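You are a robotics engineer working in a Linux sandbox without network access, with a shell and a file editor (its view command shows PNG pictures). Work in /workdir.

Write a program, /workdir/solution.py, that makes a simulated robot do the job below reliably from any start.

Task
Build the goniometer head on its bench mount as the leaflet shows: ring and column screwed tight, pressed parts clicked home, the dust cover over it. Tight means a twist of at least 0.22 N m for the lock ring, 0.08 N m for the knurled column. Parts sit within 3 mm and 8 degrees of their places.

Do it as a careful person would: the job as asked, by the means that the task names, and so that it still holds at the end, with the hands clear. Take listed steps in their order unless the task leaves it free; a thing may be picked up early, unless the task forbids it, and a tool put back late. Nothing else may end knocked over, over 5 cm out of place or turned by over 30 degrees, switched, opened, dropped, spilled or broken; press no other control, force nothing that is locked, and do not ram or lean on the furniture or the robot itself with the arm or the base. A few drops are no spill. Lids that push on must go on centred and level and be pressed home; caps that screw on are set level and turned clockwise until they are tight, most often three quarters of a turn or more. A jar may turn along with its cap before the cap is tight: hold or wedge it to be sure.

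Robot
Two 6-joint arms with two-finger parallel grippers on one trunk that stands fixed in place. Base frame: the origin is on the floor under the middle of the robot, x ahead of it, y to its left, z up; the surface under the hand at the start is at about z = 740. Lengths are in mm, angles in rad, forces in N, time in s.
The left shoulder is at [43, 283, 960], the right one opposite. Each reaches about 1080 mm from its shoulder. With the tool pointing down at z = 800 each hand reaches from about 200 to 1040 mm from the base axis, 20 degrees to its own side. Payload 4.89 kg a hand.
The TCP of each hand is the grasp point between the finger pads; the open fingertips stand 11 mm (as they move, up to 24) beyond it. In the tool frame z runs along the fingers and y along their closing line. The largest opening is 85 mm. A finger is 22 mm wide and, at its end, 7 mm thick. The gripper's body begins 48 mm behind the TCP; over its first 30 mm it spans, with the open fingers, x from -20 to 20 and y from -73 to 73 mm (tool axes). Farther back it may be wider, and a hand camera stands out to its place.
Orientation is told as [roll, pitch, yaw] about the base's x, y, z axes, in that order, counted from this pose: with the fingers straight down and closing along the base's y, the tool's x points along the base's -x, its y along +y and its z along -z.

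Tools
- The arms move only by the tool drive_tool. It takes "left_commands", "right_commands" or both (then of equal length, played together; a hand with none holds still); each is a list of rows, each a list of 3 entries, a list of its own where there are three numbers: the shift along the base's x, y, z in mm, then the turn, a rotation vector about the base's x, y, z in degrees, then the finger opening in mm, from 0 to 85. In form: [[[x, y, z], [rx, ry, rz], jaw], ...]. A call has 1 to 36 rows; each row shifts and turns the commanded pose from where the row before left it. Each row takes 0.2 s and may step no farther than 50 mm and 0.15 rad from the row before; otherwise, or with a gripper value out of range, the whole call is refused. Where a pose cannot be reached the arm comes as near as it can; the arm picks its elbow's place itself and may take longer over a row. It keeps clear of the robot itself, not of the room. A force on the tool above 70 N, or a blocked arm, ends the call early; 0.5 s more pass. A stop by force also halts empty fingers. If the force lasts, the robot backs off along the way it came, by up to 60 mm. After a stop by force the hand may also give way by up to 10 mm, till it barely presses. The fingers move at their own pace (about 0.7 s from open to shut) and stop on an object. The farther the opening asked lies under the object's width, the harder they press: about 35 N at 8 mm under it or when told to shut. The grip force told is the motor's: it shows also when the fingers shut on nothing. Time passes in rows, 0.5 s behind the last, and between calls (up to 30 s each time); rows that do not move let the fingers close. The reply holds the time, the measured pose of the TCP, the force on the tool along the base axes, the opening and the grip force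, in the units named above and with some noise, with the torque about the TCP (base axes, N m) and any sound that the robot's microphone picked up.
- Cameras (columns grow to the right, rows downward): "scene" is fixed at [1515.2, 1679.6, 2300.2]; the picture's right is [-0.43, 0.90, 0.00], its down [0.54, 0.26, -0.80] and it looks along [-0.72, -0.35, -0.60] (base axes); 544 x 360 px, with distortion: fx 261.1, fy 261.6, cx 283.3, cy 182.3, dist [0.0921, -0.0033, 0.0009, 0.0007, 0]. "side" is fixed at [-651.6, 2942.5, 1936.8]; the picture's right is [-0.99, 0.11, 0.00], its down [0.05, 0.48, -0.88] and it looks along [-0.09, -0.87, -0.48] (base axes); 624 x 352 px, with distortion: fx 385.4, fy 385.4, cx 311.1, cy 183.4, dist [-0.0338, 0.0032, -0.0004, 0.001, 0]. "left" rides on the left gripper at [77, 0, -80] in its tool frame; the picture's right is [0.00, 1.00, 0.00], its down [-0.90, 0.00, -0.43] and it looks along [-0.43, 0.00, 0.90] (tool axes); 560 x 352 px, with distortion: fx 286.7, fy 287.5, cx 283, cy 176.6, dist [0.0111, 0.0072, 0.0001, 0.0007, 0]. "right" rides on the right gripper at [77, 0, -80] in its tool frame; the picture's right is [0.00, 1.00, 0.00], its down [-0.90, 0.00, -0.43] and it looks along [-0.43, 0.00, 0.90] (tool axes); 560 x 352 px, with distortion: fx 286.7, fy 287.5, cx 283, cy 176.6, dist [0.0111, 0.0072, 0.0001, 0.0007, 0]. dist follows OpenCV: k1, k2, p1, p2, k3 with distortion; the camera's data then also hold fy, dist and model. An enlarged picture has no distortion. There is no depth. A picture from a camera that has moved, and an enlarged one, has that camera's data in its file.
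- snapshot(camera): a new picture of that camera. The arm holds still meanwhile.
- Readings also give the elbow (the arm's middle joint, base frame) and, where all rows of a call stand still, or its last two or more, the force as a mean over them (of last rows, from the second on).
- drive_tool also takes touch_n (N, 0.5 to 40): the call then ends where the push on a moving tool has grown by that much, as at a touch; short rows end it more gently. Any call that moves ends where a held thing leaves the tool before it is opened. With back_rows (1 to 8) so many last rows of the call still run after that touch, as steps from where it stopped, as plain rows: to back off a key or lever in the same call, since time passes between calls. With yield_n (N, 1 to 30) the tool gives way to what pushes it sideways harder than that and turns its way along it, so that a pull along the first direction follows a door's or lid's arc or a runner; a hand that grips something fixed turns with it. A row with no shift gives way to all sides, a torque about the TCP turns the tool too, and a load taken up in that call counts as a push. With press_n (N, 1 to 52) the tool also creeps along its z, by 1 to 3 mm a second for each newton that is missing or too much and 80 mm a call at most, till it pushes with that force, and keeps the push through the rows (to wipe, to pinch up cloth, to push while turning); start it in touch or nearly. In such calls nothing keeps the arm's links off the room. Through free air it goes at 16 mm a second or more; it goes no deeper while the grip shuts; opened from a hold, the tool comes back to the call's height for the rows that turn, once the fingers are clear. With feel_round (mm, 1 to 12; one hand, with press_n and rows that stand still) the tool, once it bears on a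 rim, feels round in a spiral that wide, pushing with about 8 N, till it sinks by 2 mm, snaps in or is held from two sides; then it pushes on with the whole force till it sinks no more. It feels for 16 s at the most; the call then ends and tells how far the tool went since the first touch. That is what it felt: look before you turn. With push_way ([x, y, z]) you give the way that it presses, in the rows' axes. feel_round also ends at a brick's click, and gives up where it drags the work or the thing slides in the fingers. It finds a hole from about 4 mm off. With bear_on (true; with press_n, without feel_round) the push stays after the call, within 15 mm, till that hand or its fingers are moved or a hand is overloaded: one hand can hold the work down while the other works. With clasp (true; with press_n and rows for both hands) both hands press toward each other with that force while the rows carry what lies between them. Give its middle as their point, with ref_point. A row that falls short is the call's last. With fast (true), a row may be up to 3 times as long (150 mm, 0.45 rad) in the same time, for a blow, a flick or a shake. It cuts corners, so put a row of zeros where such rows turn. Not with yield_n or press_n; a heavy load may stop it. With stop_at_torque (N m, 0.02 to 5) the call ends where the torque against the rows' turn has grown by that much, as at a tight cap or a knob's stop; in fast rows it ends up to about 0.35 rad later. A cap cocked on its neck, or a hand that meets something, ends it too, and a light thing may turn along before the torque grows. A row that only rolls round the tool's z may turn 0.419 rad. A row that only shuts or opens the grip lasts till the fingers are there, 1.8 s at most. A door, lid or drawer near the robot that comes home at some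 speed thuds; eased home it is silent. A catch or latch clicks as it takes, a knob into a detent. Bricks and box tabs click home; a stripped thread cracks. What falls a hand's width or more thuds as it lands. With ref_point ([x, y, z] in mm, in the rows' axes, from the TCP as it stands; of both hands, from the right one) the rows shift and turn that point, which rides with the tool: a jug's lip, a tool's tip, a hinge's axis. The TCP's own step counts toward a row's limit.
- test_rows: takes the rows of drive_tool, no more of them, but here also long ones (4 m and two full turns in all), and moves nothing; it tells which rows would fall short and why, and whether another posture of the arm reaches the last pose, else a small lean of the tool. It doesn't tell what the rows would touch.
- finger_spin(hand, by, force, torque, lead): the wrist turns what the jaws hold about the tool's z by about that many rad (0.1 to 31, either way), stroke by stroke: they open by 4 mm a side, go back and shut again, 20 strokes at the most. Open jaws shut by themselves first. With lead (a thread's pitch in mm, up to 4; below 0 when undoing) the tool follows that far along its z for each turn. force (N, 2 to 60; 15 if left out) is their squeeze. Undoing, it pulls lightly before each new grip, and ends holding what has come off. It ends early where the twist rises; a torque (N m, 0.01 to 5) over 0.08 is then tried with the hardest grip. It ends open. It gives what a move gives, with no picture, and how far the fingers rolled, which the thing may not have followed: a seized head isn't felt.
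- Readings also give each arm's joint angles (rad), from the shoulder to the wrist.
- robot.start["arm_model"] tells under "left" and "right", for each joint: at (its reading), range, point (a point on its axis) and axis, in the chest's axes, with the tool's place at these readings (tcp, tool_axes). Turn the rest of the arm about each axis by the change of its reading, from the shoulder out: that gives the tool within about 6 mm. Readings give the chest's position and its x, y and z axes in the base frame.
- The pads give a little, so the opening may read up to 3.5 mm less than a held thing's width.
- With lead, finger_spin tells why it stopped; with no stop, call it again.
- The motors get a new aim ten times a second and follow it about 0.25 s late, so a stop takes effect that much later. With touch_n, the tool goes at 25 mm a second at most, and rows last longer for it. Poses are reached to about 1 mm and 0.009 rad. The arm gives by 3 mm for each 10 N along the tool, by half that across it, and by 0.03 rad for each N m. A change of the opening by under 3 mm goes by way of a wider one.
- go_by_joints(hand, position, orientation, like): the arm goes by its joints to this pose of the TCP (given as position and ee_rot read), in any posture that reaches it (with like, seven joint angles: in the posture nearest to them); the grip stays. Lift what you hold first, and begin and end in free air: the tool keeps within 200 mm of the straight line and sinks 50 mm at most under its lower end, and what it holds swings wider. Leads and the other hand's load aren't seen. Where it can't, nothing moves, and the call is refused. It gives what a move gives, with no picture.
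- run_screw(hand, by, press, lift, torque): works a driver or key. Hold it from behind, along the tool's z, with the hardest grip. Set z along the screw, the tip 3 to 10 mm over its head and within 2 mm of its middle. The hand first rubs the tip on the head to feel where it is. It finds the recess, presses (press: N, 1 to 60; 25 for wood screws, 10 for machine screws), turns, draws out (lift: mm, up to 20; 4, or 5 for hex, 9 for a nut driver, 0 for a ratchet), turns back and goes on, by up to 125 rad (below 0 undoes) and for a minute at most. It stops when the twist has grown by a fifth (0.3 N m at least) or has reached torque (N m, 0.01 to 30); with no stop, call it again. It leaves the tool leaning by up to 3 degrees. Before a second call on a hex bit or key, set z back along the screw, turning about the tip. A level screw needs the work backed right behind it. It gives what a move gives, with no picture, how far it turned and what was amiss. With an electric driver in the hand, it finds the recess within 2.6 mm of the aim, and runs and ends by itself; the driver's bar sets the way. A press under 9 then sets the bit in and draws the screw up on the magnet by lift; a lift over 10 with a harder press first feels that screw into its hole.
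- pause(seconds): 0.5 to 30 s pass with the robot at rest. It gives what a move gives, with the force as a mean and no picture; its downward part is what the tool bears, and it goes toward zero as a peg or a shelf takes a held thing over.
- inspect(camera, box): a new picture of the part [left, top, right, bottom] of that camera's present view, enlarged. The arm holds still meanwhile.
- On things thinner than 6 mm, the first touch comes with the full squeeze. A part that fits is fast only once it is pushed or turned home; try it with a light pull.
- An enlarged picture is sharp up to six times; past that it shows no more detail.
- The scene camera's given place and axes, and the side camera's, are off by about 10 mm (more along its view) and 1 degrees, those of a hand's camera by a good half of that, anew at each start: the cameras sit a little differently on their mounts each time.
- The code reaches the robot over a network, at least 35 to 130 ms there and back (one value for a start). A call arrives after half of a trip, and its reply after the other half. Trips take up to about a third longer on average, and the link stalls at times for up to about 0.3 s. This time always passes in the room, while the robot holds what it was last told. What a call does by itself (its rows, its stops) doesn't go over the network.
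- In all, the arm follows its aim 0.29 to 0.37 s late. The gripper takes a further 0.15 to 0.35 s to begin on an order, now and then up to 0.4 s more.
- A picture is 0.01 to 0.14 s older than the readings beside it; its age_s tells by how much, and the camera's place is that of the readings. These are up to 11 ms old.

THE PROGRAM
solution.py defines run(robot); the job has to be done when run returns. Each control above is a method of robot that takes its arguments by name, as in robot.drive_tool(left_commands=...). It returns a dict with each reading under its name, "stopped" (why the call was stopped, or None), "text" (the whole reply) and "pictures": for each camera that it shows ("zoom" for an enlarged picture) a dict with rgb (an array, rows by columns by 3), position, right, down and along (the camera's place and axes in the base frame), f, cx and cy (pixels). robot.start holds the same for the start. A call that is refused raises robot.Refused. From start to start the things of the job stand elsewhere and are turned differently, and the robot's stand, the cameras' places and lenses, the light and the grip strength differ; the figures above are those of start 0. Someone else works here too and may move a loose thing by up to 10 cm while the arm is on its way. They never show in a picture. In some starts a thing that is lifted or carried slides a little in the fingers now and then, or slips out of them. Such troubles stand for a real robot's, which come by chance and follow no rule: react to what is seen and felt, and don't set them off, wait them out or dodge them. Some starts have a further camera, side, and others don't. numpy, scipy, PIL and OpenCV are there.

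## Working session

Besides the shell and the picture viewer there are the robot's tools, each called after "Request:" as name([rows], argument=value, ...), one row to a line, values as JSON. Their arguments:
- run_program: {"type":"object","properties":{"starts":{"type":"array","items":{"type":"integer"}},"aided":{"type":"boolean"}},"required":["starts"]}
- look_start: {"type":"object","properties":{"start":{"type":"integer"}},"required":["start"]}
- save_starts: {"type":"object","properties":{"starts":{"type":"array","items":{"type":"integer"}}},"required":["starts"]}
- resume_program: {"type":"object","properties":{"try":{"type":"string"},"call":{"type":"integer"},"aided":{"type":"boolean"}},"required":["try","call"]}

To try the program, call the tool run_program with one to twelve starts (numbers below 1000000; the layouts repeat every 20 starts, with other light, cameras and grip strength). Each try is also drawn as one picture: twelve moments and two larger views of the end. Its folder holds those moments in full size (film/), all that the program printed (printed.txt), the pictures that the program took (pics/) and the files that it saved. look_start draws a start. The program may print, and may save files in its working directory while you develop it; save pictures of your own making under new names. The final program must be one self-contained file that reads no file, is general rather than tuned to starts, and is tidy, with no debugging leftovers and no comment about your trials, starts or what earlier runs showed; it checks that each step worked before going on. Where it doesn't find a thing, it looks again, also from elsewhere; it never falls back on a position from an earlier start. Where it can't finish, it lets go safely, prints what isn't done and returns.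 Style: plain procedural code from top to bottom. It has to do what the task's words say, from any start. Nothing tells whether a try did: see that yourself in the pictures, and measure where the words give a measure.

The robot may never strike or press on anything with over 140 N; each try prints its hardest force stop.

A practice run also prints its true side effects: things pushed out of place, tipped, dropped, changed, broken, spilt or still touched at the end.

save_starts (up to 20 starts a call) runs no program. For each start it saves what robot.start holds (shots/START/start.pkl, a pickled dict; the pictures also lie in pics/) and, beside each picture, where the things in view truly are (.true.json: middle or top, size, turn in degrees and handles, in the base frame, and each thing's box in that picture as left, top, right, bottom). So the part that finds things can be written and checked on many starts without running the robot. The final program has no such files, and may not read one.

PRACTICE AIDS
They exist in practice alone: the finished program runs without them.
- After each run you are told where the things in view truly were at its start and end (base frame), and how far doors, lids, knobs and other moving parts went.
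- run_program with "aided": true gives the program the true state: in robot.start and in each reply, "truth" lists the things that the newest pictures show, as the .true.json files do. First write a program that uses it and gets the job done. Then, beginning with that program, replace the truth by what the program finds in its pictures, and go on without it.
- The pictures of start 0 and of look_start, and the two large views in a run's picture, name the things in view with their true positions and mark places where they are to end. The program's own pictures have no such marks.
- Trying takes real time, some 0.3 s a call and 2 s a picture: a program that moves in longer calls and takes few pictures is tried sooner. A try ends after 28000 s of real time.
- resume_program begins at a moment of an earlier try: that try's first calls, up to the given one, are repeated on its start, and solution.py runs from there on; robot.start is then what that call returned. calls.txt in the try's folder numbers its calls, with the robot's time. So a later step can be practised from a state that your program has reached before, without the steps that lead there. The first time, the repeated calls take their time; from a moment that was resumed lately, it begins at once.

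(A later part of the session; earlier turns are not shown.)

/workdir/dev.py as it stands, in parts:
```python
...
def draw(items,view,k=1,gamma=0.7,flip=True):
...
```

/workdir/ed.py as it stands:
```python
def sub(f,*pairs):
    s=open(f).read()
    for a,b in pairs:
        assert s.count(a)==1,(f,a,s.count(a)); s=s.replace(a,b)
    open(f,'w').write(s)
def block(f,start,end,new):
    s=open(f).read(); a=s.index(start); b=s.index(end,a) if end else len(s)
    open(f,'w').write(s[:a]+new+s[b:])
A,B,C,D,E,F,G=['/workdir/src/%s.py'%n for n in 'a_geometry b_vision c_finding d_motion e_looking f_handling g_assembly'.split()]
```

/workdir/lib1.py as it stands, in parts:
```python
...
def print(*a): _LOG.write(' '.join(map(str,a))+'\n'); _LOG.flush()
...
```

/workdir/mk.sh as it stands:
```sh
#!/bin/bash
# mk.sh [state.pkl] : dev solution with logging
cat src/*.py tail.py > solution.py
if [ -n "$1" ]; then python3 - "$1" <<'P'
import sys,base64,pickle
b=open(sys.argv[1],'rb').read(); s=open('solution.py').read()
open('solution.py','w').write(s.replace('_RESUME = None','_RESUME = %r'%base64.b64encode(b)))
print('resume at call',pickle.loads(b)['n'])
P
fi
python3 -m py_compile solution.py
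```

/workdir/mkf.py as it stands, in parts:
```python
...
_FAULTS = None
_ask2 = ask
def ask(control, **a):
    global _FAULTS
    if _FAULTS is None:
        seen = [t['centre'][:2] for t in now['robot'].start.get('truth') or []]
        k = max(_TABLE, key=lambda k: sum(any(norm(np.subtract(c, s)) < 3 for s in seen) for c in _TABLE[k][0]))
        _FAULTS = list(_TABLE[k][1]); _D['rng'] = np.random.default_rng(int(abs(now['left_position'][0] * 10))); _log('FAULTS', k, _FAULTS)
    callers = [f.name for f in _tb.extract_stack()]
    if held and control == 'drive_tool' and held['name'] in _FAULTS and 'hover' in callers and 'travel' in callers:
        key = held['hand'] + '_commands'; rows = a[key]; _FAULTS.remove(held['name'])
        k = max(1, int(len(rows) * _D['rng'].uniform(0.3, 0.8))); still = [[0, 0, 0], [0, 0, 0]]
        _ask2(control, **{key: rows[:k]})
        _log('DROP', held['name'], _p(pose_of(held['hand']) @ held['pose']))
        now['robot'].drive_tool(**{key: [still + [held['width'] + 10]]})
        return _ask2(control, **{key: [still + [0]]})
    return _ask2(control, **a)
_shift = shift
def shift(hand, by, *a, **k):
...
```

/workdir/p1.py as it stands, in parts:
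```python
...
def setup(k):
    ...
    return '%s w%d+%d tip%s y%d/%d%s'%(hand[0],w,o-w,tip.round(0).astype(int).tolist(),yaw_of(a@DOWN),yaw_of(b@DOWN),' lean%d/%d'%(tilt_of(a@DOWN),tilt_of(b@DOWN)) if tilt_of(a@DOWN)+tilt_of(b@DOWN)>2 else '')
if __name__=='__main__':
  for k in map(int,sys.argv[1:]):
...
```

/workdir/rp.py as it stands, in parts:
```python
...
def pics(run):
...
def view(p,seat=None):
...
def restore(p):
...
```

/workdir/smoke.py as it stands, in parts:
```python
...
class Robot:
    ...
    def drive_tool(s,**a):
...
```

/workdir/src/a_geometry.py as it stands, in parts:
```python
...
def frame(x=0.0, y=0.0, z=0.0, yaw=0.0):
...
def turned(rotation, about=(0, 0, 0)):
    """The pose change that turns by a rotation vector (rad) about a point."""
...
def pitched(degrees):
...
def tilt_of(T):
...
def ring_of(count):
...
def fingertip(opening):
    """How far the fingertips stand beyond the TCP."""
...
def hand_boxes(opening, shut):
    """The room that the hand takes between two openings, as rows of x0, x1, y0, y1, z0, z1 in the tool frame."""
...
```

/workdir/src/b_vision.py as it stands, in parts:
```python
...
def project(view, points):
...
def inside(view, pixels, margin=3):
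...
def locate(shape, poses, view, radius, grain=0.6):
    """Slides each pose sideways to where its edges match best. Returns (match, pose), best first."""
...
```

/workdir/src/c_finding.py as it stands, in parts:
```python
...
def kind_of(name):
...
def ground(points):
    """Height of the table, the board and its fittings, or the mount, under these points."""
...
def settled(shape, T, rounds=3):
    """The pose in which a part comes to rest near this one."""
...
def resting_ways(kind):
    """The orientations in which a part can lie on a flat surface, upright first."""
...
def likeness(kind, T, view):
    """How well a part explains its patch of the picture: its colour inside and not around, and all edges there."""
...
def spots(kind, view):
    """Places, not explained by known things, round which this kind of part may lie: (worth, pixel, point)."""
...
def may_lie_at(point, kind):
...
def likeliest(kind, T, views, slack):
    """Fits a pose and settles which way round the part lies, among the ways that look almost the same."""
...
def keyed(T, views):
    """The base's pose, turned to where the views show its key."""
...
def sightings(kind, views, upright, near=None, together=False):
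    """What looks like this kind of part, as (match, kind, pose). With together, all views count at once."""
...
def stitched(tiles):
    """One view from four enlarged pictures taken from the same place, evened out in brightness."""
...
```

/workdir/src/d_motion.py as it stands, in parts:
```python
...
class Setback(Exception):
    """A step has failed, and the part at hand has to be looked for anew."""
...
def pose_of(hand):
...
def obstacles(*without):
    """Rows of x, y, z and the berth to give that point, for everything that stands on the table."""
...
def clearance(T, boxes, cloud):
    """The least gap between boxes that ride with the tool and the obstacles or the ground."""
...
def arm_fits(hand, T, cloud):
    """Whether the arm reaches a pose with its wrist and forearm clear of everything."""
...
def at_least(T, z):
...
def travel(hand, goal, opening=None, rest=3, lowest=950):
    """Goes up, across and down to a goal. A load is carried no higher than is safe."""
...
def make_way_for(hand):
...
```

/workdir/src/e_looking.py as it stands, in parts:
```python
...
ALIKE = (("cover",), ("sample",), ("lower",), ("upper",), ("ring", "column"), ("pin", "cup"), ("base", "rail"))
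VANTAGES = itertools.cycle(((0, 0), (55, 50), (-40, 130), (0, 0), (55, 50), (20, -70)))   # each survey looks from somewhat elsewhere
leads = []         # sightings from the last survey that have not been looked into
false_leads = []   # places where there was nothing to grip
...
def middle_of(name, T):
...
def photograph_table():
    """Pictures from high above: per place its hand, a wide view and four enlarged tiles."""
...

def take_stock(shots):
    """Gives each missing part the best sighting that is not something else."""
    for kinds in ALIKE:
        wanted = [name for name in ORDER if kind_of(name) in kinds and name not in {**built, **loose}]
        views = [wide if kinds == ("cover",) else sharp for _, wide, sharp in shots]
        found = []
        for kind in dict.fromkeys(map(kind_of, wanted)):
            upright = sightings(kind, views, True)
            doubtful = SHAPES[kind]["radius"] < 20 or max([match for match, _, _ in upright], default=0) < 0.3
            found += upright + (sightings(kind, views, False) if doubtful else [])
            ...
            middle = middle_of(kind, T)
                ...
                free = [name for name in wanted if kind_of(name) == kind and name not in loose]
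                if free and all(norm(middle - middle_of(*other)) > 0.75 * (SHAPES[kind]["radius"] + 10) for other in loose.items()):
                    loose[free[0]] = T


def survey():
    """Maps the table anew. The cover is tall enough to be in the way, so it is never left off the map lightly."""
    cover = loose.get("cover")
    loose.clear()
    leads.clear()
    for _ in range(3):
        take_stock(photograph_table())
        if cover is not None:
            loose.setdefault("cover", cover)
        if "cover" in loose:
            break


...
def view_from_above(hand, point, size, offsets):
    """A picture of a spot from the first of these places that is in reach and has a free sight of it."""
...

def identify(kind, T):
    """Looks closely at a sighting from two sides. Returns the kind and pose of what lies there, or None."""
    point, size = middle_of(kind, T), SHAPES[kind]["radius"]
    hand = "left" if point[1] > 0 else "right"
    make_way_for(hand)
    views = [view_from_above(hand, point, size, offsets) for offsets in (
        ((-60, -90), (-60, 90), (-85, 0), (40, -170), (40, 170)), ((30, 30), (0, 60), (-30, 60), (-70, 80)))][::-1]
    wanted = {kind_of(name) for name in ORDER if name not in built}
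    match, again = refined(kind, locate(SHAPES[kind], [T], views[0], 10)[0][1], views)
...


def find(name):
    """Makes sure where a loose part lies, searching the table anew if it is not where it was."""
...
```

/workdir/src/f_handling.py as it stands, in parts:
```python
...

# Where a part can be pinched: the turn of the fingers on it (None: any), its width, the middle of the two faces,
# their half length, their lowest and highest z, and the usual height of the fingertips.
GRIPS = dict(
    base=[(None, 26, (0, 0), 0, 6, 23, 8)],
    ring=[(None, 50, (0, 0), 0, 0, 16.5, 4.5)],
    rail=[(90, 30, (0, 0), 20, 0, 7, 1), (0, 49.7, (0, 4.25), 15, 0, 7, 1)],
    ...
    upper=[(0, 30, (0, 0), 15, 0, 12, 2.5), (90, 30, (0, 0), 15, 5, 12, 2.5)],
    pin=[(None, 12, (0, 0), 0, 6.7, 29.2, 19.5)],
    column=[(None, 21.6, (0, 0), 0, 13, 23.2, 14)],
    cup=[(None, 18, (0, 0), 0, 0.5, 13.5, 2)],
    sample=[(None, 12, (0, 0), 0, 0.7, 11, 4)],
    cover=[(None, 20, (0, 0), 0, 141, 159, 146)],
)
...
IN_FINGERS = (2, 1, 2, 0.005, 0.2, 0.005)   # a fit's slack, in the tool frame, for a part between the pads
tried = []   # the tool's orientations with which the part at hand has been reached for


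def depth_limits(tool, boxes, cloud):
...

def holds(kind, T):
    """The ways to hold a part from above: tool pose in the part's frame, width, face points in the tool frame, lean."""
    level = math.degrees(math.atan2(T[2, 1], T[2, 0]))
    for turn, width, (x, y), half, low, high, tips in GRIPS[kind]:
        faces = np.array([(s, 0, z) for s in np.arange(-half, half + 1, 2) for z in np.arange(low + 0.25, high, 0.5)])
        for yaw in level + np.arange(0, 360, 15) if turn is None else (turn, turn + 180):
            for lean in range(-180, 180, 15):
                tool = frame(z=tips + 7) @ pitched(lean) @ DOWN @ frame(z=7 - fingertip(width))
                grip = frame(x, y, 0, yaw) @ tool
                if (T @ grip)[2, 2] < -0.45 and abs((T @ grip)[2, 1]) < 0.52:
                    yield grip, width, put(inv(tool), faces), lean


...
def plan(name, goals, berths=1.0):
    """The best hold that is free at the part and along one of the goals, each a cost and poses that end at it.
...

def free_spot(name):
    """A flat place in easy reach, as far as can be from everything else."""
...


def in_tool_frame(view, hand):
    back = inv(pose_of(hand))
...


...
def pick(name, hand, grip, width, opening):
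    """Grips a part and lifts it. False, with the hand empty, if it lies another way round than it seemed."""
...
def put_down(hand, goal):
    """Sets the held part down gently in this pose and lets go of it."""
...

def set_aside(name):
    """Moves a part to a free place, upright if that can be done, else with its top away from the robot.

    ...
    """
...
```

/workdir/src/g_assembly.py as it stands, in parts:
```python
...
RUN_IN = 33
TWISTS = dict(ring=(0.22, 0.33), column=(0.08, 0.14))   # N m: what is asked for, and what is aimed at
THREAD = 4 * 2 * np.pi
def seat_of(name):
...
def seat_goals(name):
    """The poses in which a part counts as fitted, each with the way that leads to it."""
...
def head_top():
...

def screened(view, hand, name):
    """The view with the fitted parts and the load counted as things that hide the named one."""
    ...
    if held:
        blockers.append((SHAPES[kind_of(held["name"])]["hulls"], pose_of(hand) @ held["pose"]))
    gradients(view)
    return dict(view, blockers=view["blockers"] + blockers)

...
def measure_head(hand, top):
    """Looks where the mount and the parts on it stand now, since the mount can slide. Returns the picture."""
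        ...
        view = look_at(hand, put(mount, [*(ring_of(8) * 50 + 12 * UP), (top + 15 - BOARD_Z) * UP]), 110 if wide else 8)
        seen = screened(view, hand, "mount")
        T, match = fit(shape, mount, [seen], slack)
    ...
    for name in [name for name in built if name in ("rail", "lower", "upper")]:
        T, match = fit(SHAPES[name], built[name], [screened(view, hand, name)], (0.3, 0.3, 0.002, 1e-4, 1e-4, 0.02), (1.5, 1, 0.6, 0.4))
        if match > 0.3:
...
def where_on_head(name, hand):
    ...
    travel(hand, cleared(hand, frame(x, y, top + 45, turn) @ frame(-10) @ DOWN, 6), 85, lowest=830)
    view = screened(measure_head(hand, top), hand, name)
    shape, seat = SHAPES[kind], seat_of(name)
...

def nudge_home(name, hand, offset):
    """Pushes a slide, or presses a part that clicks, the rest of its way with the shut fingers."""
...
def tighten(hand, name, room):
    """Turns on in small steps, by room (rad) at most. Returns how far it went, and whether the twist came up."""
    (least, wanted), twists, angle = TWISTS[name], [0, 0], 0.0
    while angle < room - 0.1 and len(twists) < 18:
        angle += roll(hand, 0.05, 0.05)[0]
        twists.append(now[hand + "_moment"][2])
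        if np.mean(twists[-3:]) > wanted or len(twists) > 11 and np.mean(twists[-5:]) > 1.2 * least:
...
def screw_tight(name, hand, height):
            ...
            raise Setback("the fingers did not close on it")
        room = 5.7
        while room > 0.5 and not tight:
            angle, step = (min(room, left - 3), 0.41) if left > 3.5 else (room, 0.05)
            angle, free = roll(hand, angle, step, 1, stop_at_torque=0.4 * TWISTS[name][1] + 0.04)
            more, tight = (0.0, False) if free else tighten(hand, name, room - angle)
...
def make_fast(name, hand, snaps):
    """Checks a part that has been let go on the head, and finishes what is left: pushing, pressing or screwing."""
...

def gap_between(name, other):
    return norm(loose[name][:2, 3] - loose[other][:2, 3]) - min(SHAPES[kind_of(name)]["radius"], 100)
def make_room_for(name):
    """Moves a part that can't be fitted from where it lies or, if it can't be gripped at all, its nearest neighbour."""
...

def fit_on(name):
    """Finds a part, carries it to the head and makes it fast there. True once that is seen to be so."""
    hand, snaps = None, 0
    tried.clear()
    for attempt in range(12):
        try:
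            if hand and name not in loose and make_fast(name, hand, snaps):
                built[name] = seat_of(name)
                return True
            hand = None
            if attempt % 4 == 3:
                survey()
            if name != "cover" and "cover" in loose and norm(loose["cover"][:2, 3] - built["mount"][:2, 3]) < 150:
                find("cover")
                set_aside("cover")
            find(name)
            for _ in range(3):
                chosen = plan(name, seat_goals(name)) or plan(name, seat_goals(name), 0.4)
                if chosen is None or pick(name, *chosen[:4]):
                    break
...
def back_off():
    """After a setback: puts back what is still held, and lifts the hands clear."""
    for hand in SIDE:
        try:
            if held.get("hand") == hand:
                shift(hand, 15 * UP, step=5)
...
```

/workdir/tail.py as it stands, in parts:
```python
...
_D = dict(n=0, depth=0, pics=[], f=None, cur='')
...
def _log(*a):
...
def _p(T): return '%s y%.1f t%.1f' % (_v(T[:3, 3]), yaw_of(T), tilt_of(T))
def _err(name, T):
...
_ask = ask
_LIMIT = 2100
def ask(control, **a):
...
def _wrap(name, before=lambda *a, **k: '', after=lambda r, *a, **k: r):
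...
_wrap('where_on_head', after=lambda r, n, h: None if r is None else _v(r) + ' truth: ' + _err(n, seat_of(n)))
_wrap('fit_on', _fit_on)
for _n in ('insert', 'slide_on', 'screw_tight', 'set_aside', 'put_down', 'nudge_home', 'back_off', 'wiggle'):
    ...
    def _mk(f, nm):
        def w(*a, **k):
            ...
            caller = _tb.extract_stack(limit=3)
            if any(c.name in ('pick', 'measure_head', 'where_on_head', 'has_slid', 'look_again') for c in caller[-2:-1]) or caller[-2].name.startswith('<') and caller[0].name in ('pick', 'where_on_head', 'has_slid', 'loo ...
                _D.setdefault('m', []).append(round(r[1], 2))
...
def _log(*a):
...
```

```bash
cd /workdir; cat > mc.py <<'E'
# Monte-Carlo of the planner on dropped parts: mc.py seed0 count [names]
import sys,p1,dev
from dev import *
G=dev.__dict__
def _pick(name,hand,grip,w,o): G['_n']=name; tried.append((loose[name]@grip)[:3,:3]); return True
def _put(hand,goal): loose[G['_n']]=settled(SHAPES[kind_of(G['_n'])],goal); G['_tr'].append('%s@%d,%d t%d y%d'%(G['_n'][:3] if G['_n']!=G['_me'] else '',*goal[:2,3],tilt_of(goal),math.degrees(math.atan2(goal[1,2],goal[0,2]))))
G.update(pick=_pick,put_down=_put,find=lambda n:None)
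def case(seed,names=None):
    rng=np.random.default_rng(seed); k=rng.integers(20); p1.setup(int(k))
    names=names or ORDER[:-1]; name=names[seed%len(names)]
    for o in ORDER[:ORDER.index(name)]: loose.pop(o,None); built[o]=seat_of(o)
    org=loose.pop(name,built['mount']@frame(-50,-200))[:2,3]; m=built['mount'][:2,3]; kind=kind_of(name); sh=SHAPES[kind]; ways=resting_ways(kind)
    w=rng.integers(1,len(ways)) if rng.random()<0.85 else 0
    if kind in ROUND and kind!='ring' and w==2 and rng.random()<0.6: w=1
    if kind=='ring' and w==1: w=2
    cloud=obstacles('board','mount'); cloud=cloud[cloud[:,2]<800]
    for _ in range(200):
        p=org+(m-org)*rng.uniform(0.1,1)+rng.normal(0,30,2)
        T=settled(sh,frame(*p,748,rng.uniform(0,360))@ways[w]@frame(yaw=rng.uniform(0,360)*(kind in ROUND)),4); P=put(T,sh['points'][::5])
        if norm(p-m)>35+sh['radius']*0.6 and may_lie_at(np.r_[p+[sh['radius'],0],750],kind) and norm(P[:,None]-cloud[::3,:3],axis=2).min()>2.5: break
    loose[name]=T; tried.clear(); G.get('shunned',[]).clear(); G['_tr']=[]; G['_me']=name
    return k,name,w,T
if __name__=='__main__':
  for seed in range(int(sys.argv[1]),int(sys.argv[1])+int(sys.argv[2])):
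    k,name,w,T=case(seed,sys.argv[3:]); t0=time.time(); ok=False; m=built['mount'][:2,3]
    for attempt in range(5):
        if name!='cover' and 'cover' in loose and norm(loose['cover'][:2,3]-m)<150: set_aside('cover')
        if (choose(name) if 'choose' in G else plan(name,seat_goals(name)) or plan(name,seat_goals(name),0.4)): ok=True; break
        make_room_for(name)
    print('OK ' if ok else 'BAD',attempt,seed,'L%d'%k,name,'w%d t%d'%(w,tilt_of(T)),'at %d,%d r%d'%(*T[:2,3],norm(T[:2,3]-m)),'|',' ; '.join(G['_tr'][:3]),'%.0fs'%(time.time()-t0),flush=True)
E
export OMP_NUM_THREADS=1 OPENBLAS_NUM_THREADS=1; (timeout 560 python3 mc.py 0 50 > mc_a.txt 2>&1 &  timeout 560 python3 mc.py 50 50 > mc_b.txt 2>&1; wait); cat mc_a.txt mc_b.txt | awk '{print $1,$2}' | sort | uniq -c; grep -hv "^OK  [01]" mc_a.txt mc_b.txt | sort -k5,5 | cut -c1-150
```

```text
     21 BAD 4
     39 OK 0
     29 OK 1
      3 OK 2
      2 OK 3
BAD 4 10 L15 base w2 t146 at 569,98 r178 | upp@520,160 t0 y0 ; upp@520,160 t0 y0 ; upp@520,160 t0 y0 76s
BAD 4 40 L11 base w2 t146 at 768,-71 r107 | pin@680,100 t0 y0 ; cov@500,-280 t0 y0 ; low@456,-20 t0 y0 87s
BAD 4 50 L15 base w1 t179 at 620,-80 r50 | low@600,63 t0 y0 ; low@600,63 t0 y0 ; low@600,63 t0 y0 131s
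BAD 4 60 L3 base w1 t106 at 665,-134 r181 | @649,-140 t106 y0 ; @649,-140 t106 y0 ; @649,-140 t106 y0 17s
BAD 4 90 L13 base w1 t118 at 685,36 r67 | @469,19 t106 y0 ; @449,19 t106 y0 ; @449,19 t106 y0 13s
OK  3 0 L17 base w1 t116 at 549,-43 r135 | @509,0 t106 y0 ; @489,0 t106 y0 ; @469,0 t106 y0 7s
OK  3 20 L17 base w1 t106 at 572,-45 r117 | @509,0 t106 y0 ; @489,0 t106 y0 ; @469,0 t106 y0 8s
OK  2 83 L14 lower w2 t175 at 675,-9 r89 | @652,120 t90 y0 ; @657,117 t0 y0 1s
BAD 4 54 L6 pin1 w1 t90 at 573,-212 r187 | sam@540,220 t0 y0 ; cov@720,-240 t0 y0 ; cov@720,-240 t0 y0 46s
BAD 4 74 L3 pin1 w2 t180 at 626,-36 r80 | @642,-99 t89 y0 ; @642,-99 t89 y0 ; @642,-99 t89 y0 26s
BAD 4 66 L18 pin2 w1 t90 at 743,-128 r165 | @742,-99 t89 y0 ; @742,-99 t89 y0 ; @742,-99 t89 y0 26s
BAD 4 32 L17 rail w1 t90 at 741,-52 r101 | @695,197 t90 y0 ; @695,197 t90 y0 ; @695,197 t90 y0 12s
BAD 4 42 L1 rail w4 t90 at 608,-49 r79 | @675,-77 t90 y0 ; @675,-77 t90 y0 ; @675,-77 t90 y0 4s
BAD 4 62 L8 rail w4 t144 at 574,-39 r59 | @675,-82 t90 y0 ; @675,-82 t90 y0 ; @675,-82 t90 y0 6s
BAD 4 31 L10 ring w2 t180 at 596,73 r91 | @751,119 t90 y0 ; @751,119 t90 y0 ; @751,119 t90 y0 27s
BAD 4 19 L11 sample w0 t125 at 613,-173 r153 | @600,206 t89 y-90 ; @593,200 t89 y0 ; @593,200 t89 y0 38s
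BAD 4 29 L18 sample w1 t89 at 637,-87 r111 | @593,260 t89 y0 ; @593,260 t89 y0 ; @593,260 t89 y0 47s
BAD 4 39 L19 sample w1 t89 at 550,-180 r166 | @533,220 t89 y0 ; @533,220 t89 y0 ; @533,220 t89 y0 29s
BAD 4 49 L0 sample w1 t90 at 591,-163 r155 | @593,200 t89 y0 ; @593,200 t89 y0 ; @593,200 t89 y0 41s
BAD 4 59 L15 sample w1 t127 at 509,-210 r143 | cov@660,-300 t0 y0 ; cov@660,-300 t0 y0 ; cov@660,-300 t0 y0 33s
BAD 4 69 L1 sample w2 t90 at 515,-6 r60 | @495,255 t89 y44 ; @493,260 t89 y0 ; @493,260 t89 y0 40s
BAD 4 79 L2 sample w2 t90 at 571,-247 r217 | @493,200 t89 y0 ; @493,200 t89 y0 ; @493,200 t89 y0 32s
BAD 4 89 L17 sample w2 t90 at 639,-96 r120 | @593,260 t89 y0 ; @593,260 t89 y0 ; @593,260 t89 y0 34s
BAD 4 9 L8 sample w2 t89 at 590,-39 r62 | @653,-119 t89 y0 ; @653,-119 t89 y0 ; @653,-119 t89 y0 19s
OK  2 25 L10 upper w1 t120 at 603,-73 r114 | @653,240 t90 y0 ; @660,240 t0 y0 3s
OK  2 35 L2 upper w2 t124 at 592,24 r59 | @593,180 t90 y0 ; @600,180 t0 y0 4s
```

```bash
cd /workdir; cp -r src src_bak3; cat > e7.py <<'E'
exec(open('ed.py').read())
sub(F,('''# Where a part can be pinched: the turn of the fingers on it (None: any), its width, the middle of the two faces,
# their half length, their lowest and highest z, and the usual height of the fingertips.
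GRIPS = dict(
    base=[(None, 26, (0, 0), 0, 6, 23, 8)],
    ring=[(None, 50, (0, 0), 0, 0, 16.5, 4.5)],''','''# Where a part can be pinched: the turn of the fingers on it (or any turn, or by its ends), its width, the middle of
# the two faces, their half length, their lowest and highest z, and the usual height of the fingertips.
GRIPS = dict(
    base=[("any", 26, (0, 0), 0, 6, 23, 8), ("any", 36, (0, 0), 0, 0, 6, 1), ("ends", 30, (0, 0), 2, -2, 2, -8)],
    ring=[("any", 50, (0, 0), 0, 0, 16.5, 4.5)],'''),
('''    pin=[(None, 12, (0, 0), 0, 6.7, 29.2, 19.5)],
    column=[(None, 21.6, (0, 0), 0, 13, 23.2, 14)],
    cup=[(None, 18, (0, 0), 0, 0.5, 13.5, 2)],
    sample=[(None, 12, (0, 0), 0, 0.7, 11, 4)],
    cover=[(None, 20, (0, 0), 0, 141, 159, 146)],''','''    pin=[("any", 12, (0, 0), 0, 6.7, 29.2, 19.5), ("ends", 30, (0, 0), 2, -2, 2, -8)],
    column=[("any", 21.6, (0, 0), 0, 13, 23.2, 14), ("ends", 30, (0, 0), 2, -2, 2, -8)],
    cup=[("any", 18, (0, 0), 0, 0.5, 13.5, 2), ("ends", 14, (0, 0), 6, -6, 6, -7)],
    sample=[("any", 12, (0, 0), 0, 0.7, 11, 4)],
    cover=[("any", 20, (0, 0), 0, 141, 159, 146)],'''),
('''def holds(kind, T):''','''def uppermost(T):
    """The direction round a part's axis (degrees) that points most upward."""
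    return math.degrees(math.atan2(T[2, 1], T[2, 0]))


def holds(kind, T):'''),
('''    level = math.degrees(math.atan2(T[2, 1], T[2, 0]))
    for turn,''','''    for turn,'''),
('''        for yaw in level + np.arange(0, 360, 15) if turn is None else (turn, turn + 180):
            for lean in range(-180, 180, 15):
                tool = frame(z=tips + 7) @ pitched(lean) @ DOWN @ frame(z=7 - fingertip(width))
                grip = frame(x, y, 0, yaw) @ tool
                if (T @ grip)[2, 2] < -0.45 and abs((T @ grip)[2, 1]) < 0.52:
                    yield grip, width, put(inv(tool), faces), lean
''','''        if turn == "ends":
            pinches = [frame(0, 0, width / 2, uppermost(T)) @ pitched(90) @ frame(yaw=yaw) for yaw in (90, 270)]
        else:
            yaws = uppermost(T) + np.arange(0, 360, 15) if turn == "any" else (turn, turn + 180)
            pinches = [frame(x, y, 0, yaw) for yaw in yaws]
        for pinch, lean in itertools.product(pinches, range(-180, 180, 15)):
            tool = frame(z=tips + 7) @ pitched(lean) @ DOWN @ frame(z=7 - fingertip(width))
            if (T @ pinch @ tool)[2, 2] < -0.45 and abs((T @ pinch)[2, 1]) < 0.52:
                yield pinch @ tool, width, put(inv(tool), faces), 90 if turn == "ends" else lean
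'''))
block(F,'def free_spot(name):','def in_tool_frame','''def room_to_lean(spot, cloud):
    """The sides (degrees) from which a hand could reach for this spot at a slant."""
    tools = {yaw: spot @ frame(z=10, yaw=yaw) @ pitched(47) @ DOWN @ frame(z=-24) for yaw in range(-135, 180, 45)}
    return [yaw for yaw, tool in tools.items() if clearance(tool, hand_boxes(45, 45)[4:], cloud) > 8
            and any(arm_fits(hand, tool, cloud) and arm_fits(hand, at_least(tool, 950), cloud) for hand in SIDE)]


def free_spot(name):
    """A flat place in easy reach, well away from everything else, and the sides from which a hand can lean in there."""
    mount, cloud, radius = built["mount"], obstacles(name), 45 if name == "cover" else SHAPES[kind_of(name)]["radius"] + 8
    low, tall = (cloud[cloud[:, 2] > BOARD_Z + height, :2][::4] for height in (0.5, 60))
    places = []
    for x, y in itertools.product(np.arange(460, mount[0, 3] + 120, 20), np.arange(-340, 341, 20)):
        heights = ground(ring_of(12) * radius + (x, y, 0))
        if np.ptp(heights) == 0 and heights[0] <= BOARD_Z:
            worth = min(norm(low - (x, y), axis=1).min(), radius + 45) - 0.04 * norm(loose[name][:2, 3] - (x, y))
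            if name == "cover":
                worth += 0.5 * min(norm(mount[:2, 3] - (x, y)), 230)
            else:
                worth += 0.2 * norm(tall - (x, y), axis=1).min(initial=250) - 0.06 * abs(y) + 25 * (heights[0] == BOARD_Z)
            places.append((worth - 40 * sum(norm(used - (x, y)) < 50 for used in spots_used), x, y, heights[0]))
    for _, *place in sorted(places, reverse=True):
        sides = room_to_lean(frame(*place), cloud)
        if len(sides) > 1:
            return frame(*place), sides
    raise Setback("there is no free place")


''')
block(F,'def set_aside(name):',None,'''def set_aside(name, upright_only=False):
    """Moves a part to a free place. False if it can't be gripped.

    It is set upright, or let go at a slant from which it drops upright, or else laid down so that it is easy to reach for.
    """
    kind, (spot, sides) = kind_of(name), free_spot(name)
    shape, ways, goals = SHAPES[kind], resting_ways(kind), []
    spins = [180 - uppermost(loose[name])] if kind in ROUND else (0, 90, 180, 270)
    for spin, slant in itertools.product(spins, (0, 15, 30, 45)):
        T = pitched(slant) @ frame(yaw=spin)
        points, middle = put(T, shape["points"]), put(T, shape["middle"])
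        foot = points[points[:, 2].argmin()]
        if slant == 0 or foot[0] - middle[0] > 0.17 * (middle[2] - foot[2]):
            T = frame(*-middle[:2], 2.5 * (slant > 0) - foot[2]) @ T
            goals += [(slant, [spot @ frame(yaw=yaw) @ T]) for yaw in range(0, 360, 45)]
    for lying in [] if upright_only else [ways[1] @ frame(yaw=spins[0])] if kind in ROUND else ways[1:]:
        goals += [(120 - 60 * lying[2, 2] + 0.1 * abs(yaw), [spot @ frame(yaw=yaw) @ lying]) for yaw in sides]
    chosen = plan(name, goals) or plan(name, goals, 0.4)
    if chosen and pick(name, *chosen[:4]):
        spots_used.append(spot[:2, 3])
        put_down(chosen[0], chosen[4])
    return chosen is not None
'''.replace(', upright_only=False','').replace('[] if upright_only else ',''))
sub(F,('''tried = []   # the tool's orientations with which the part at hand has been reached for
''','''tried = []        # the tool's orientations with which the part at hand has been reached for
spots_used = []   # and the places where things have been set aside for its sake
'''))
block(G,'def gap_between','def fit_on','''def hold_for(name):
    """A hold with which a part can go straight to its seat, or None. A base's key can't be made out while it lies."""
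    if name == "base" and tilt_of(loose[name]) > 40:
        return None
    return plan(name, seat_goals(name)) or plan(name, seat_goals(name), 0.4)


def make_room_for(name):
    """Moves a part that can't be fitted from where it lies or, if it can't be gripped at all, its nearest neighbour."""
    if not set_aside(name) and len(loose) > 1:
        neighbour = min(set(loose) - {name}, key=lambda other: norm(loose[other][:2, 3] - loose[name][:2, 3]) - SHAPES[kind_of(other)]["radius"])
        find(neighbour)
        set_aside(neighbour)


''')
sub(G,('''                chosen = plan(name, seat_goals(name)) or plan(name, seat_goals(name), 0.4)
''','''                chosen = hold_for(name)
'''),('''    tried.clear()
''','''    tried.clear()
    spots_used.clear()
'''))
E
python3 e7.py; sed -i "s/G.get('shunned',\[\]).clear()/spots_used.clear()/; s/if (choose(name) if 'choose' in G else plan(name,seat_goals(name)) or plan(name,seat_goals(name),0.4)): ok/if hold_for(name): ok/" mc.py
cat > MC.sh <<'E'
export OMP_NUM_THREADS=1 OPENBLAS_NUM_THREADS=1; a=$1; n=$2; shift 2
(timeout 570 python3 mc.py $a $n $@ > mc_a.txt 2>&1 &  timeout 570 python3 mc.py $((a+n)) $n $@ > mc_b.txt 2>&1; wait); cat mc_a.txt mc_b.txt | awk '{print $1,$2}' | sort | uniq -c | tr '\n' ';'; echo; grep -hv "^OK  [012]" mc_a.txt mc_b.txt | sort -k5,5 | cut -c1-150
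E
bash MC.sh 0 50
```

```text
      5 BAD 4;     40 OK 0;     51 OK 1;      4 OK 2;
BAD 4 4 L14 pin1 w2 t180 at 538,-205 r149 | pin@540,160 t0 y0 ; sam@620,140 t0 y0 ; cup@680,100 t0 y0 47s
BAD 4 74 L3 pin1 w2 t180 at 626,-36 r80 | upp@560,240 t0 y0 ; cov@460,-340 t0 y0 ; sam@660,-120 t0 y0 55s
BAD 4 94 L0 pin1 w1 t57 at 644,-88 r64 | pin@600,200 t0 y0 ; upp@680,180 t0 y0 ; sam@760,-140 t0 y0 97s
BAD 4 86 L19 pin2 w2 t180 at 551,-51 r71 | cov@460,-240 t0 y0 ; cov@460,-300 t0 y0 ; cov@460,-180 t0 y0 52s
BAD 4 59 L15 sample w1 t127 at 509,-210 r143 | cov@660,-300 t0 y0 ; cov@660,120 t0 y0 ; cov@660,320 t0 y0 29s
```

```bash
cd /workdir; cat > e8.py <<'E'
exec(open('ed.py').read())
sub(F,('''    spins = [180 - uppermost(loose[name])] if kind in ROUND else (0, 90, 180, 270)
''','''    spins = (0, 90, 180, 270)
    if kind in ROUND:
        spins = 180 - uppermost(loose[name]) + np.arange(0, 360, 45 if tilt_of(loose[name]) > 155 else 360)
'''),('''    for lying in [ways[1] @ frame(yaw=spins[0])] if kind in ROUND else ways[1:]:''','''    for lying in [ways[1] @ frame(yaw=spin) for spin in spins] if kind in ROUND else ways[1:]:'''))
E
python3 e8.py; cat rp.py; cat w15.py | head -30
```

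```text
from dev import *
from PIL import Image
def pics(run):
    P=pickle.load(open(f'/workdir/runs/{run}/pics.pkl','rb'))
    F=sorted(glob.glob(f'/workdir/runs/{run}/pics/*_zoom.png'),key=lambda f:int(f.split('/')[-1].split('_')[0]))
    for p,f in zip(P,F): p['run']=run; p['file']=f
    return P
def view(p,seat=None):
    rgb=np.array(Image.open(p['file']).convert('RGB'))
    return view_of(dict(rgb=rgb,f=p['f'],cx=p['cx'],cy=p['cy']),p['tool'],p['seating'] if seat is None else seat,p['opening'])
def restore(p):
    for k in ('scenery','built','loose','held'): globals()[k].clear(); globals()[k].update(p['state'][k])
def tr(p,kind,near=None):
    ts=[t for t in p['truth'] or [] if t['name']==NAME[kind_of(kind)]]
    return min(ts,key=lambda t:0 if near is None else norm(t['centre']-near[:3])) if ts else None
from rp import *
ims=[]
for run in sys.argv[1:]:
    P=pics(run); seat={h:[p for p in P[32:] if p['hand']==h][0]['seating'] for h in SIDE}
    S=[p for p in P if 'photograph_table' in p['by']]
    good=[p for p in P if 'identify' in p['by']][0]
    for i in range(0,len(S),20):
        if S[i]['cur']=='cover' or S[i]['cur']=='sample': continue
        restore(good); loose.clear()
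        W=[view(p,seat[p['hand']]) for p in S[i+4:i+20:5]]
        ts=[tr(p,'cover') for p in S[i:i+20] if tr(p,'cover')]; t=ts[0] if ts else None
        f=sorted(sightings('cover',W,True),key=lambda f:-f[0])
        print(run[-3:],i//20,t and t['centre'],t and t['tilt'],' '.join('%.2f(%d)'%(m,norm(centre_of('cover',T)-t['centre']) if t else -1) for m,_,T in f[:5]),flush=True)
        if t and (not f or f[0][0]<0.17) and len(ims)<8:
            for v in W[1::2]:
                m=draw([],v,flip=False); u=project(v,np.array(t['centre'])+[0,0,75]); cv2.circle(m,tuple(u.astype(int).tolist()),25,(0,0,255),1); ims.append(cv2.resize(m[::-1,::-1],(480,300)))
if ims: cv2.imwrite('v.png',np.vstack([np.hstack(ims[i:i+2]) for i in range(0,len(ims),2)]))
```

```bash
cd /workdir; export OMP_NUM_THREADS=1 OPENBLAS_NUM_THREADS=1; cat > w16.py <<'E'
# w16.py run kind x y : why a survey misses a part
from rp import *
run,kind=sys.argv[1:3]; c=np.array([*map(float,sys.argv[3:5]),755.]); P=pics(run); seat={h:[p for p in P[32:] if p['hand']==h][0]['seating'] for h in SIDE}
S=[p for p in P if 'photograph_table' in p['by']]; good=[p for p in P if 'identify' in p['by']][0]; ims=[]
for i in range(0,min(len(S),20*int(sys.argv[5])),20):
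    restore(good); [loose.pop(k,0) for k in ('base','rail',kind)]
    for j in range(i,i+20,5):
        v=stitched([view(p,seat[p['hand']]) for p in S[j:j+4]]); u=project(v,c)
        if not inside(v,u): continue
        sp=sorted(spots(kind,v),key=lambda s:-s[0]); near=[(k,round(float(s[0]),2),int(norm(s[2][:2]-c[:2]))) for k,s in enumerate(sp) if norm(s[2][:2]-c[:2])<40]
        f=sightings(kind,[v],True,c); print(i//20,j%20//5,u.astype(int),near,[round(float(s[0]),2) for s in sp[:7]],['%.2f(%d)'%(m,norm(middle_of(kind,T)-c)) for m,_,T in f])
        a=u.astype(int); m=np.pad(draw([],v,flip=False),((100,100),(100,100),(0,0)))[a[1]:a[1]+200,a[0]:a[0]+200]; ims.append(m[::-1,::-1])
ims+=[0*ims[0]]*(-len(ims)%4); cv2.imwrite('v.png',np.vstack([np.hstack(ims[i:i+4]) for i in range(0,len(ims),4)]))
E
python3 w16.py 019_start244 rail 457 1 4
```

```text
0 2 [ 92 352] [(0, 0.73, 24)] [0.73, 0.66, 0.27, 0.2, 0.18] ['0.47(3)']
0 3 [1016  341] [(0, 1.1, 23)] [1.1, 0.3, 0.25, 0.23, 0.23, 0.22, 0.18] ['0.43(4)', '0.16(5)']
3 2 [ 87 358] [(0, 0.71, 24)] [0.71, 0.29, 0.21, 0.21, 0.17] ['0.50(3)']
3 3 [1022  351] [(0, 1.06, 24)] [1.06, 0.28, 0.23, 0.22, 0.22, 0.2, 0.17] ['0.42(4)', '0.15(5)']
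```

View /workdir/v.png

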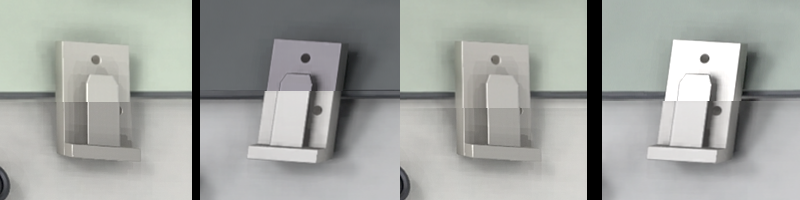

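```bash
cd /workdir; export OMP_NUM_THREADS=1 OPENBLAS_NUM_THREADS=1; for d in runs/01[679]_*; do n=$(awk '/^@fit_on/{exit} /@survey/{c++} END{print c+0}' $d/log.txt); [ $n -gt 0 ] && echo $d $n $(grep -m1 -o "cover \[[^]]*\]" $d/log.txt); done; python3 w15.py 017_start229 019_start244 2>&1 | head -12
```

```text
runs/017_start220 1 cover [556.3 -347.7 744.6]
runs/017_start229 1 cover [848.2 -278.8 737.4]
runs/017_start234 1 cover [770.3 -343.4 745.5]
229 0 [854.0, -281.0, 824.0] 7 0.13(10) 0.13(11) 0.01(423) 0.00(416) 0.00(422)
229 1 [854.0, -281.0, 824.0] 7 0.31(8) 0.31(8) 0.30(14) 0.01(457) 0.01(471)
229 2 [854.0, -282.0, 824.0] 7 0.14(11) 0.13(9) 0.07(188) 0.04(399) 0.03(403)
229 3 [854.0, -282.0, 824.0] 7 0.13(349) 0.10(344) 0.09(335) 0.08(336) 0.04(446)
244 0 [377.0, -258.0, 820.0] 0 0.43(2) 0.02(331) 0.02(331) 0.01(326) 0.01(212)
244 1 [377.0, -258.0, 820.0] 0 0.05(387) 0.04(510) 0.04(508) 0.04(510) 0.04(384)
244 2 [377.0, -258.0, 820.0] 0 0.36(1) 0.07(127) 0.02(182) 0.01(177) 0.01(177)
244 3 [377.0, -258.0, 820.0] 0 0.49(1) 0.01(501) 0.00(224) 0.00(210) 0.00(217)
244 4 [377.0, -258.0, 820.0] 0 0.12(389) 0.07(515) 0.06(404) 0.06(404) 0.05(387)
244 5 [377.0, -258.0, 820.0] 0 0.14(2) 0.11(432) 0.09(469) 0.08(484) 0.04(442)
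244 6 [377.0, -258.0, 820.0] 0 0.49(1) 0.06(381) 0.06(380) 0.05(326) 0.03(333)
```

```bash
cd /workdir; cat > e9.py <<'E'
exec(open('ed.py').read())
sub(E,('''VANTAGES = itertools.cycle(((0, 0), (55, 50), (-40, 130), (0, 0), (55, 50), (20, -70)))   # each survey looks from somewhat elsewhere
''','''VANTAGES = itertools.cycle(((0, 0), (55, -50), (20, 70), (-40, -130), (-40, 130)))   # each survey looks from elsewhere
'''),('''        for hand in SIDE:
            travel(hand, frame(x + dx, SIDE[hand] * (200 + dy), 1060) @ DOWN, 85)
''','''        for hand in sorted(SIDE, key=lambda hand: SIDE[hand] * aim[hand][1, 3]):
            travel(hand, frame(x + dx, SIDE[hand] * 200 + dy, 1060) @ DOWN, 85)
'''),('''    """Maps the table anew. The cover is tall enough to be in the way, so it is never left off the map lightly."""
    cover = loose.get("cover")
    loose.clear()
    leads.clear()
    for _ in range(3):
        take_stock(photograph_table())
        if cover is not None:
            loose.setdefault("cover", cover)
        if "cover" in loose:
            break
''','''    """Maps the table anew. The cover is tall enough to be in the way, so the search goes on until it is on the map."""
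    before = dict(loose)
    loose.clear()
    leads[:] = [(kind_of(name), T) for name, T in before.items()]
    for _ in range(3):
        take_stock(photograph_table())
        for name, T in before.items():
            if name not in loose and not crowded(name, T):
                loose[name] = T
        if "cover" in loose:
            break
'''),('''def take_stock(shots):''','''def crowded(name, T):
    """Whether something else on the map takes up this place."""
    room = 0.75 * (min(SHAPES[kind_of(name)]["radius"], 40) + 10)
    return any(norm(middle_of(name, T) - middle_of(*other)) < room for other in loose.items())


def take_stock(shots):'''),
('''                if free and all(norm(middle - middle_of(*other)) > 0.75 * (SHAPES[kind]["radius"] + 10) for other in loose.items()):
''','''                if free and not crowded(kind, T):
'''),
('''def identify(kind, T):
    """Looks closely at a sighting from two sides. Returns the kind and pose of what lies there, or None."""
    point, size = middle_of(kind, T), SHAPES[kind]["radius"]
    hand = "left" if point[1] > 0 else "right"
    make_way_for(hand)
    views = [view_from_above(hand, point, size, offsets) for offsets in (
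        ((-60, -90), (-60, 90), (-85, 0), (40, -170), (40, 170)), ((30, 30), (0, 60), (-30, 60), (-70, 80)))][::-1]
''','''def two_views(point, size):
    hand = "left" if point[1] > 0 else "right"
    make_way_for(hand)
    return [view_from_above(hand, point, size, offsets) for offsets in (
        ((-60, -90), (-60, 90), (-85, 0), (40, -170), (40, 170)), ((30, 30), (0, 60), (-30, 60), (-70, 80)))][::-1]


def identify(kind, T):
    """Looks closely at a sighting from two sides. Returns the kind and pose of what lies there, or None."""
    point, size = middle_of(kind, T), SHAPES[kind]["radius"]
    views = two_views(point, size)
'''))
sub(G,('''def screened(view, hand, name):''','''def screened(view, name):'''),
('''pose_of(hand) @ held["pose"]))
    gradients''','''pose_of(held["hand"]) @ held["pose"]))
    gradients'''),
('screened(view, hand, "mount")','screened(view, "mount")'),('[screened(view, hand, name)]','[screened(view, name)]'),('screened(measure_head(hand, top), hand, name)','screened(measure_head(hand, top), name)'),
('''def nudge_home(''','''def search_head(name):
    """Looks whether a part has stayed somewhere on the head, off its seat. True if so, and then it is on the map again."""
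    kind, point = kind_of(name), np.r_[built["mount"][:2, 3], head_top() - 5]
    shape, views, poses, found = SHAPES[kind], [screened(view, name) for view in two_views(point, 50)], [], []
    for way, lean in itertools.product(resting_ways(kind), [np.zeros(3), *ring_of(6) * 0.3]):
        for yaw in range(0, 1 if kind in ROUND and abs(way[2, 2]) > 0.99 else 360, 12):
            T = turned(lean) @ frame(yaw=yaw) @ way
            poses.append(frame(*(point + 8 * UP - middle_of(name, T))) @ T)
    for _, T in locate(shape, poses, dict(views[0], blockers=[]), 42, 0.7)[:12]:
        sight = middle_of(name, T) - views[0]["T"][:3, 3]
        T = locate(shape, [frame(*(sight * far / norm(sight))) @ T for far in range(-12, 66, 4)], views[1], 3)[0][1]
        T, match = fit(shape, T, views, (20, 20, 20, 0.3, 0.3, 1), (3, 2, 1.2, 0.8, 0.6, 0.6))
        if all(kind_of(other) != kind or norm(middle_of(other, there) - middle_of(name, T)) > 9 for other, there in built.items()):
            found.append((match * np.mean([likeness(kind, T, view) for view in views]), T))
    match, T = max(found, key=lambda f: f[0], default=(0, None))
    if match > 0.2:
        T = likeliest(kind, T, views, (20, 20, 20, 0.3, 0.3, 1))[0]
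        loose[name] = keyed(T, views) if kind == "base" else T
    return match > 0.2


def nudge_home('''),
('''    hand, snaps = None, 0
''','''    hand, snaps, on_head = None, 0, False
'''),
('''            if hand and name not in loose and make_fast(name, hand, snaps):
                built[name] = seat_of(name)
                return True
            hand = None
            if attempt % 4 == 3:
                survey()
            if name != "cover" and "cover" in loose and norm(loose["cover"][:2, 3] - built["mount"][:2, 3]) < 150:
                find("cover")
                set_aside("cover")
            find(name)
''','''            if hand and name not in loose:
                on_head = norm(aim[hand][:2, 3] - built["mount"][:2, 3]) < 100
                if on_head and make_fast(name, hand, snaps):
                    built[name] = seat_of(name)
                    return True
            hand, on_head = None, on_head and name != "cover" and search_head(name)
            if not on_head:
                if attempt % 4 == 3:
                    survey()
                if name != "cover" and "cover" in loose and norm(loose["cover"][:2, 3] - built["mount"][:2, 3]) < 150:
                    find("cover")
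                    set_aside("cover")
                find(name)
'''),
('''TWISTS = dict(ring=(0.22, 0.33), column=(0.08, 0.14))''','''TWISTS = dict(ring=(0.22, 0.42), column=(0.08, 0.17))'''),
('''stop_at_torque=0.4 * TWISTS[name][1] + 0.04)''','''stop_at_torque=0.55 * TWISTS[name][0] + 0.052)'''),
('''    (least, wanted), twists, angle = TWISTS[name], [0, 0], 0.0
''','''    (least, wanted), twists, angle = TWISTS[name], [0, 0], 0.0
    if name == "ring":
        shift(hand, -1.3 * UP)   # a light push keeps the mount from turning along
'''))
E
python3 e9.py; grep -n "def screw_tight" -A28 src/g_assembly.py | head -5
```

```text
258:def screw_tight(name, hand, height):
259-    """Turns the ring or the column down its thread, stroke by stroke. True once it has taken the twist that is asked for."""
260-    _, width, *_, tips = GRIPS[name][0]
261-    x, y, z = seat_of(name)[:3, 3] + (tips + fingertip(width)) * UP
262-    left, tight = THREAD if height > 2.5 else 0.0, False
```

```bash
cd /workdir; export OMP_NUM_THREADS=1 OPENBLAS_NUM_THREADS=1; cat > e10.py <<'E'
exec(open('ed.py').read())
sub(G,('''    if name == "ring":
        shift(hand, -1.3 * UP)   # a light push keeps the mount from turning along
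''',''),('''        room = 5.7
''','''        if name == "ring":
            shift(hand, -1.2 * UP)   # a light push keeps the mount from turning along
        room = 5.7
'''))
sub('tail.py',("_wrap('fit_on', _fit_on)","_wrap('search_head', after=lambda r, n: r and '%s %s' % (_p(loose[n]), _err(n, loose[n])))\n_wrap('fit_on', _fit_on)"),
("('pick', 'measure_head', 'where_on_head', 'has_slid', 'look_again') for c","('pick', 'measure_head', 'where_on_head', 'has_slid', 'look_again', 'search_head') for c"))
sub('mkf.py',('''    return _ask2(control, **a)
_shift''','''    if held and control == 'drive_tool' and held['name'] + '!' in _FAULTS and 'bring' in callers:
        key = held['hand'] + '_commands'; _FAULTS.remove(held['name'] + '!'); still = [[0, 0, 0], [0, 0, 0]]
        b = _D['rng'].uniform(0, 6.28); d = np.r_[built['mount'][:2, 3] - (pose_of(held['hand']) @ held['pose'])[:2, 3] + _D['rng'].uniform(7, 13) * np.array([np.cos(b), np.sin(b)]), 0]
        _ask2(control, **{key: [[(d / 4).tolist(), [0, 0, 0], 0]] * 4})
        _log('DROP', held['name'], _p(pose_of(held['hand']) @ held['pose']))
        now['robot'].drive_tool(**{key: [still + [held['width'] + 10]]})
        return _ask2(control, **{key: [still + [0]]})
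    return _ask2(control, **a)
_shift'''))
E
python3 e10.py; ./mk.sh; python3 smoke.py 19 2>&1 | tail -3; bash MC.sh 100 45
```

```text
The head is built and covered.
      3 BAD 4;     37 OK 0;     44 OK 1;      4 OK 2;      2 OK 3;
BAD 4 116 L4 pin2 w0 t122 at 528,-38 r42 | col@500,200 t0 y0 ; cov@660,180 t0 y0 ; cov@460,340 t0 y0 60s
BAD 4 136 L19 pin2 w1 t122 at 592,-62 r42 | cov@460,-240 t0 y0 ; cov@460,-300 t0 y0 ; cup@540,220 t0 y0 36s
OK  3 166 L18 pin2 w2 t180 at 803,-199 r257 | cov@500,-260 t0 y0 ; sam@760,-100 t0 y0 ; @760,-162 t89 y-90 48s
BAD 4 129 L11 sample w1 t90 at 618,-162 r142 | cov@500,-240 t0 y0 ; cov@460,-200 t0 y0 ; cov@460,-140 t0 y0 56s
OK  3 179 L19 sample w0 t175 at 619,-84 r54 | cov@720,-240 t0 y0 ; @544,215 t89 y134 ; @596,200 t29 y0 40s
```

```bash
cd /workdir; export OMP_NUM_THREADS=1 OPENBLAS_NUM_THREADS=1; python3 - <<'E'
exec(open('ed.py').read())
block(G,'def make_room_for','def fit_on','''def make_room_for(name):
    """Moves a part that can't be fitted from where it lies or, if it can't be gripped at all, its nearest neighbour."""
    if not set_aside(name):
        gaps = {other: norm(T[:2, 3] - loose[name][:2, 3]) - SHAPES[kind_of(other)]["radius"] for other, T in loose.items()}
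        del gaps[name]
        if min(gaps.values(), default=math.inf) < 90:
            neighbour = min(gaps, key=gaps.get)
            find(neighbour)
            set_aside(neighbour)


''')
E
sed -i 's/^_LIMIT = 2100/_LIMIT = 2300/' tail.py; ./mk.sh; python3 mkf.py '4:sample,rail!,pin2' '8:column!,cup,base' '11:pin1!,sample,lower!' '12:base,upper!,cover' '13:ring!,cup!,pin2!' '1:base!,sample!,column' '2:rail,lower,upper' '7:ring,sample,pin1'; python3 -m py_compile solution.py
```

```text
(no output)
```

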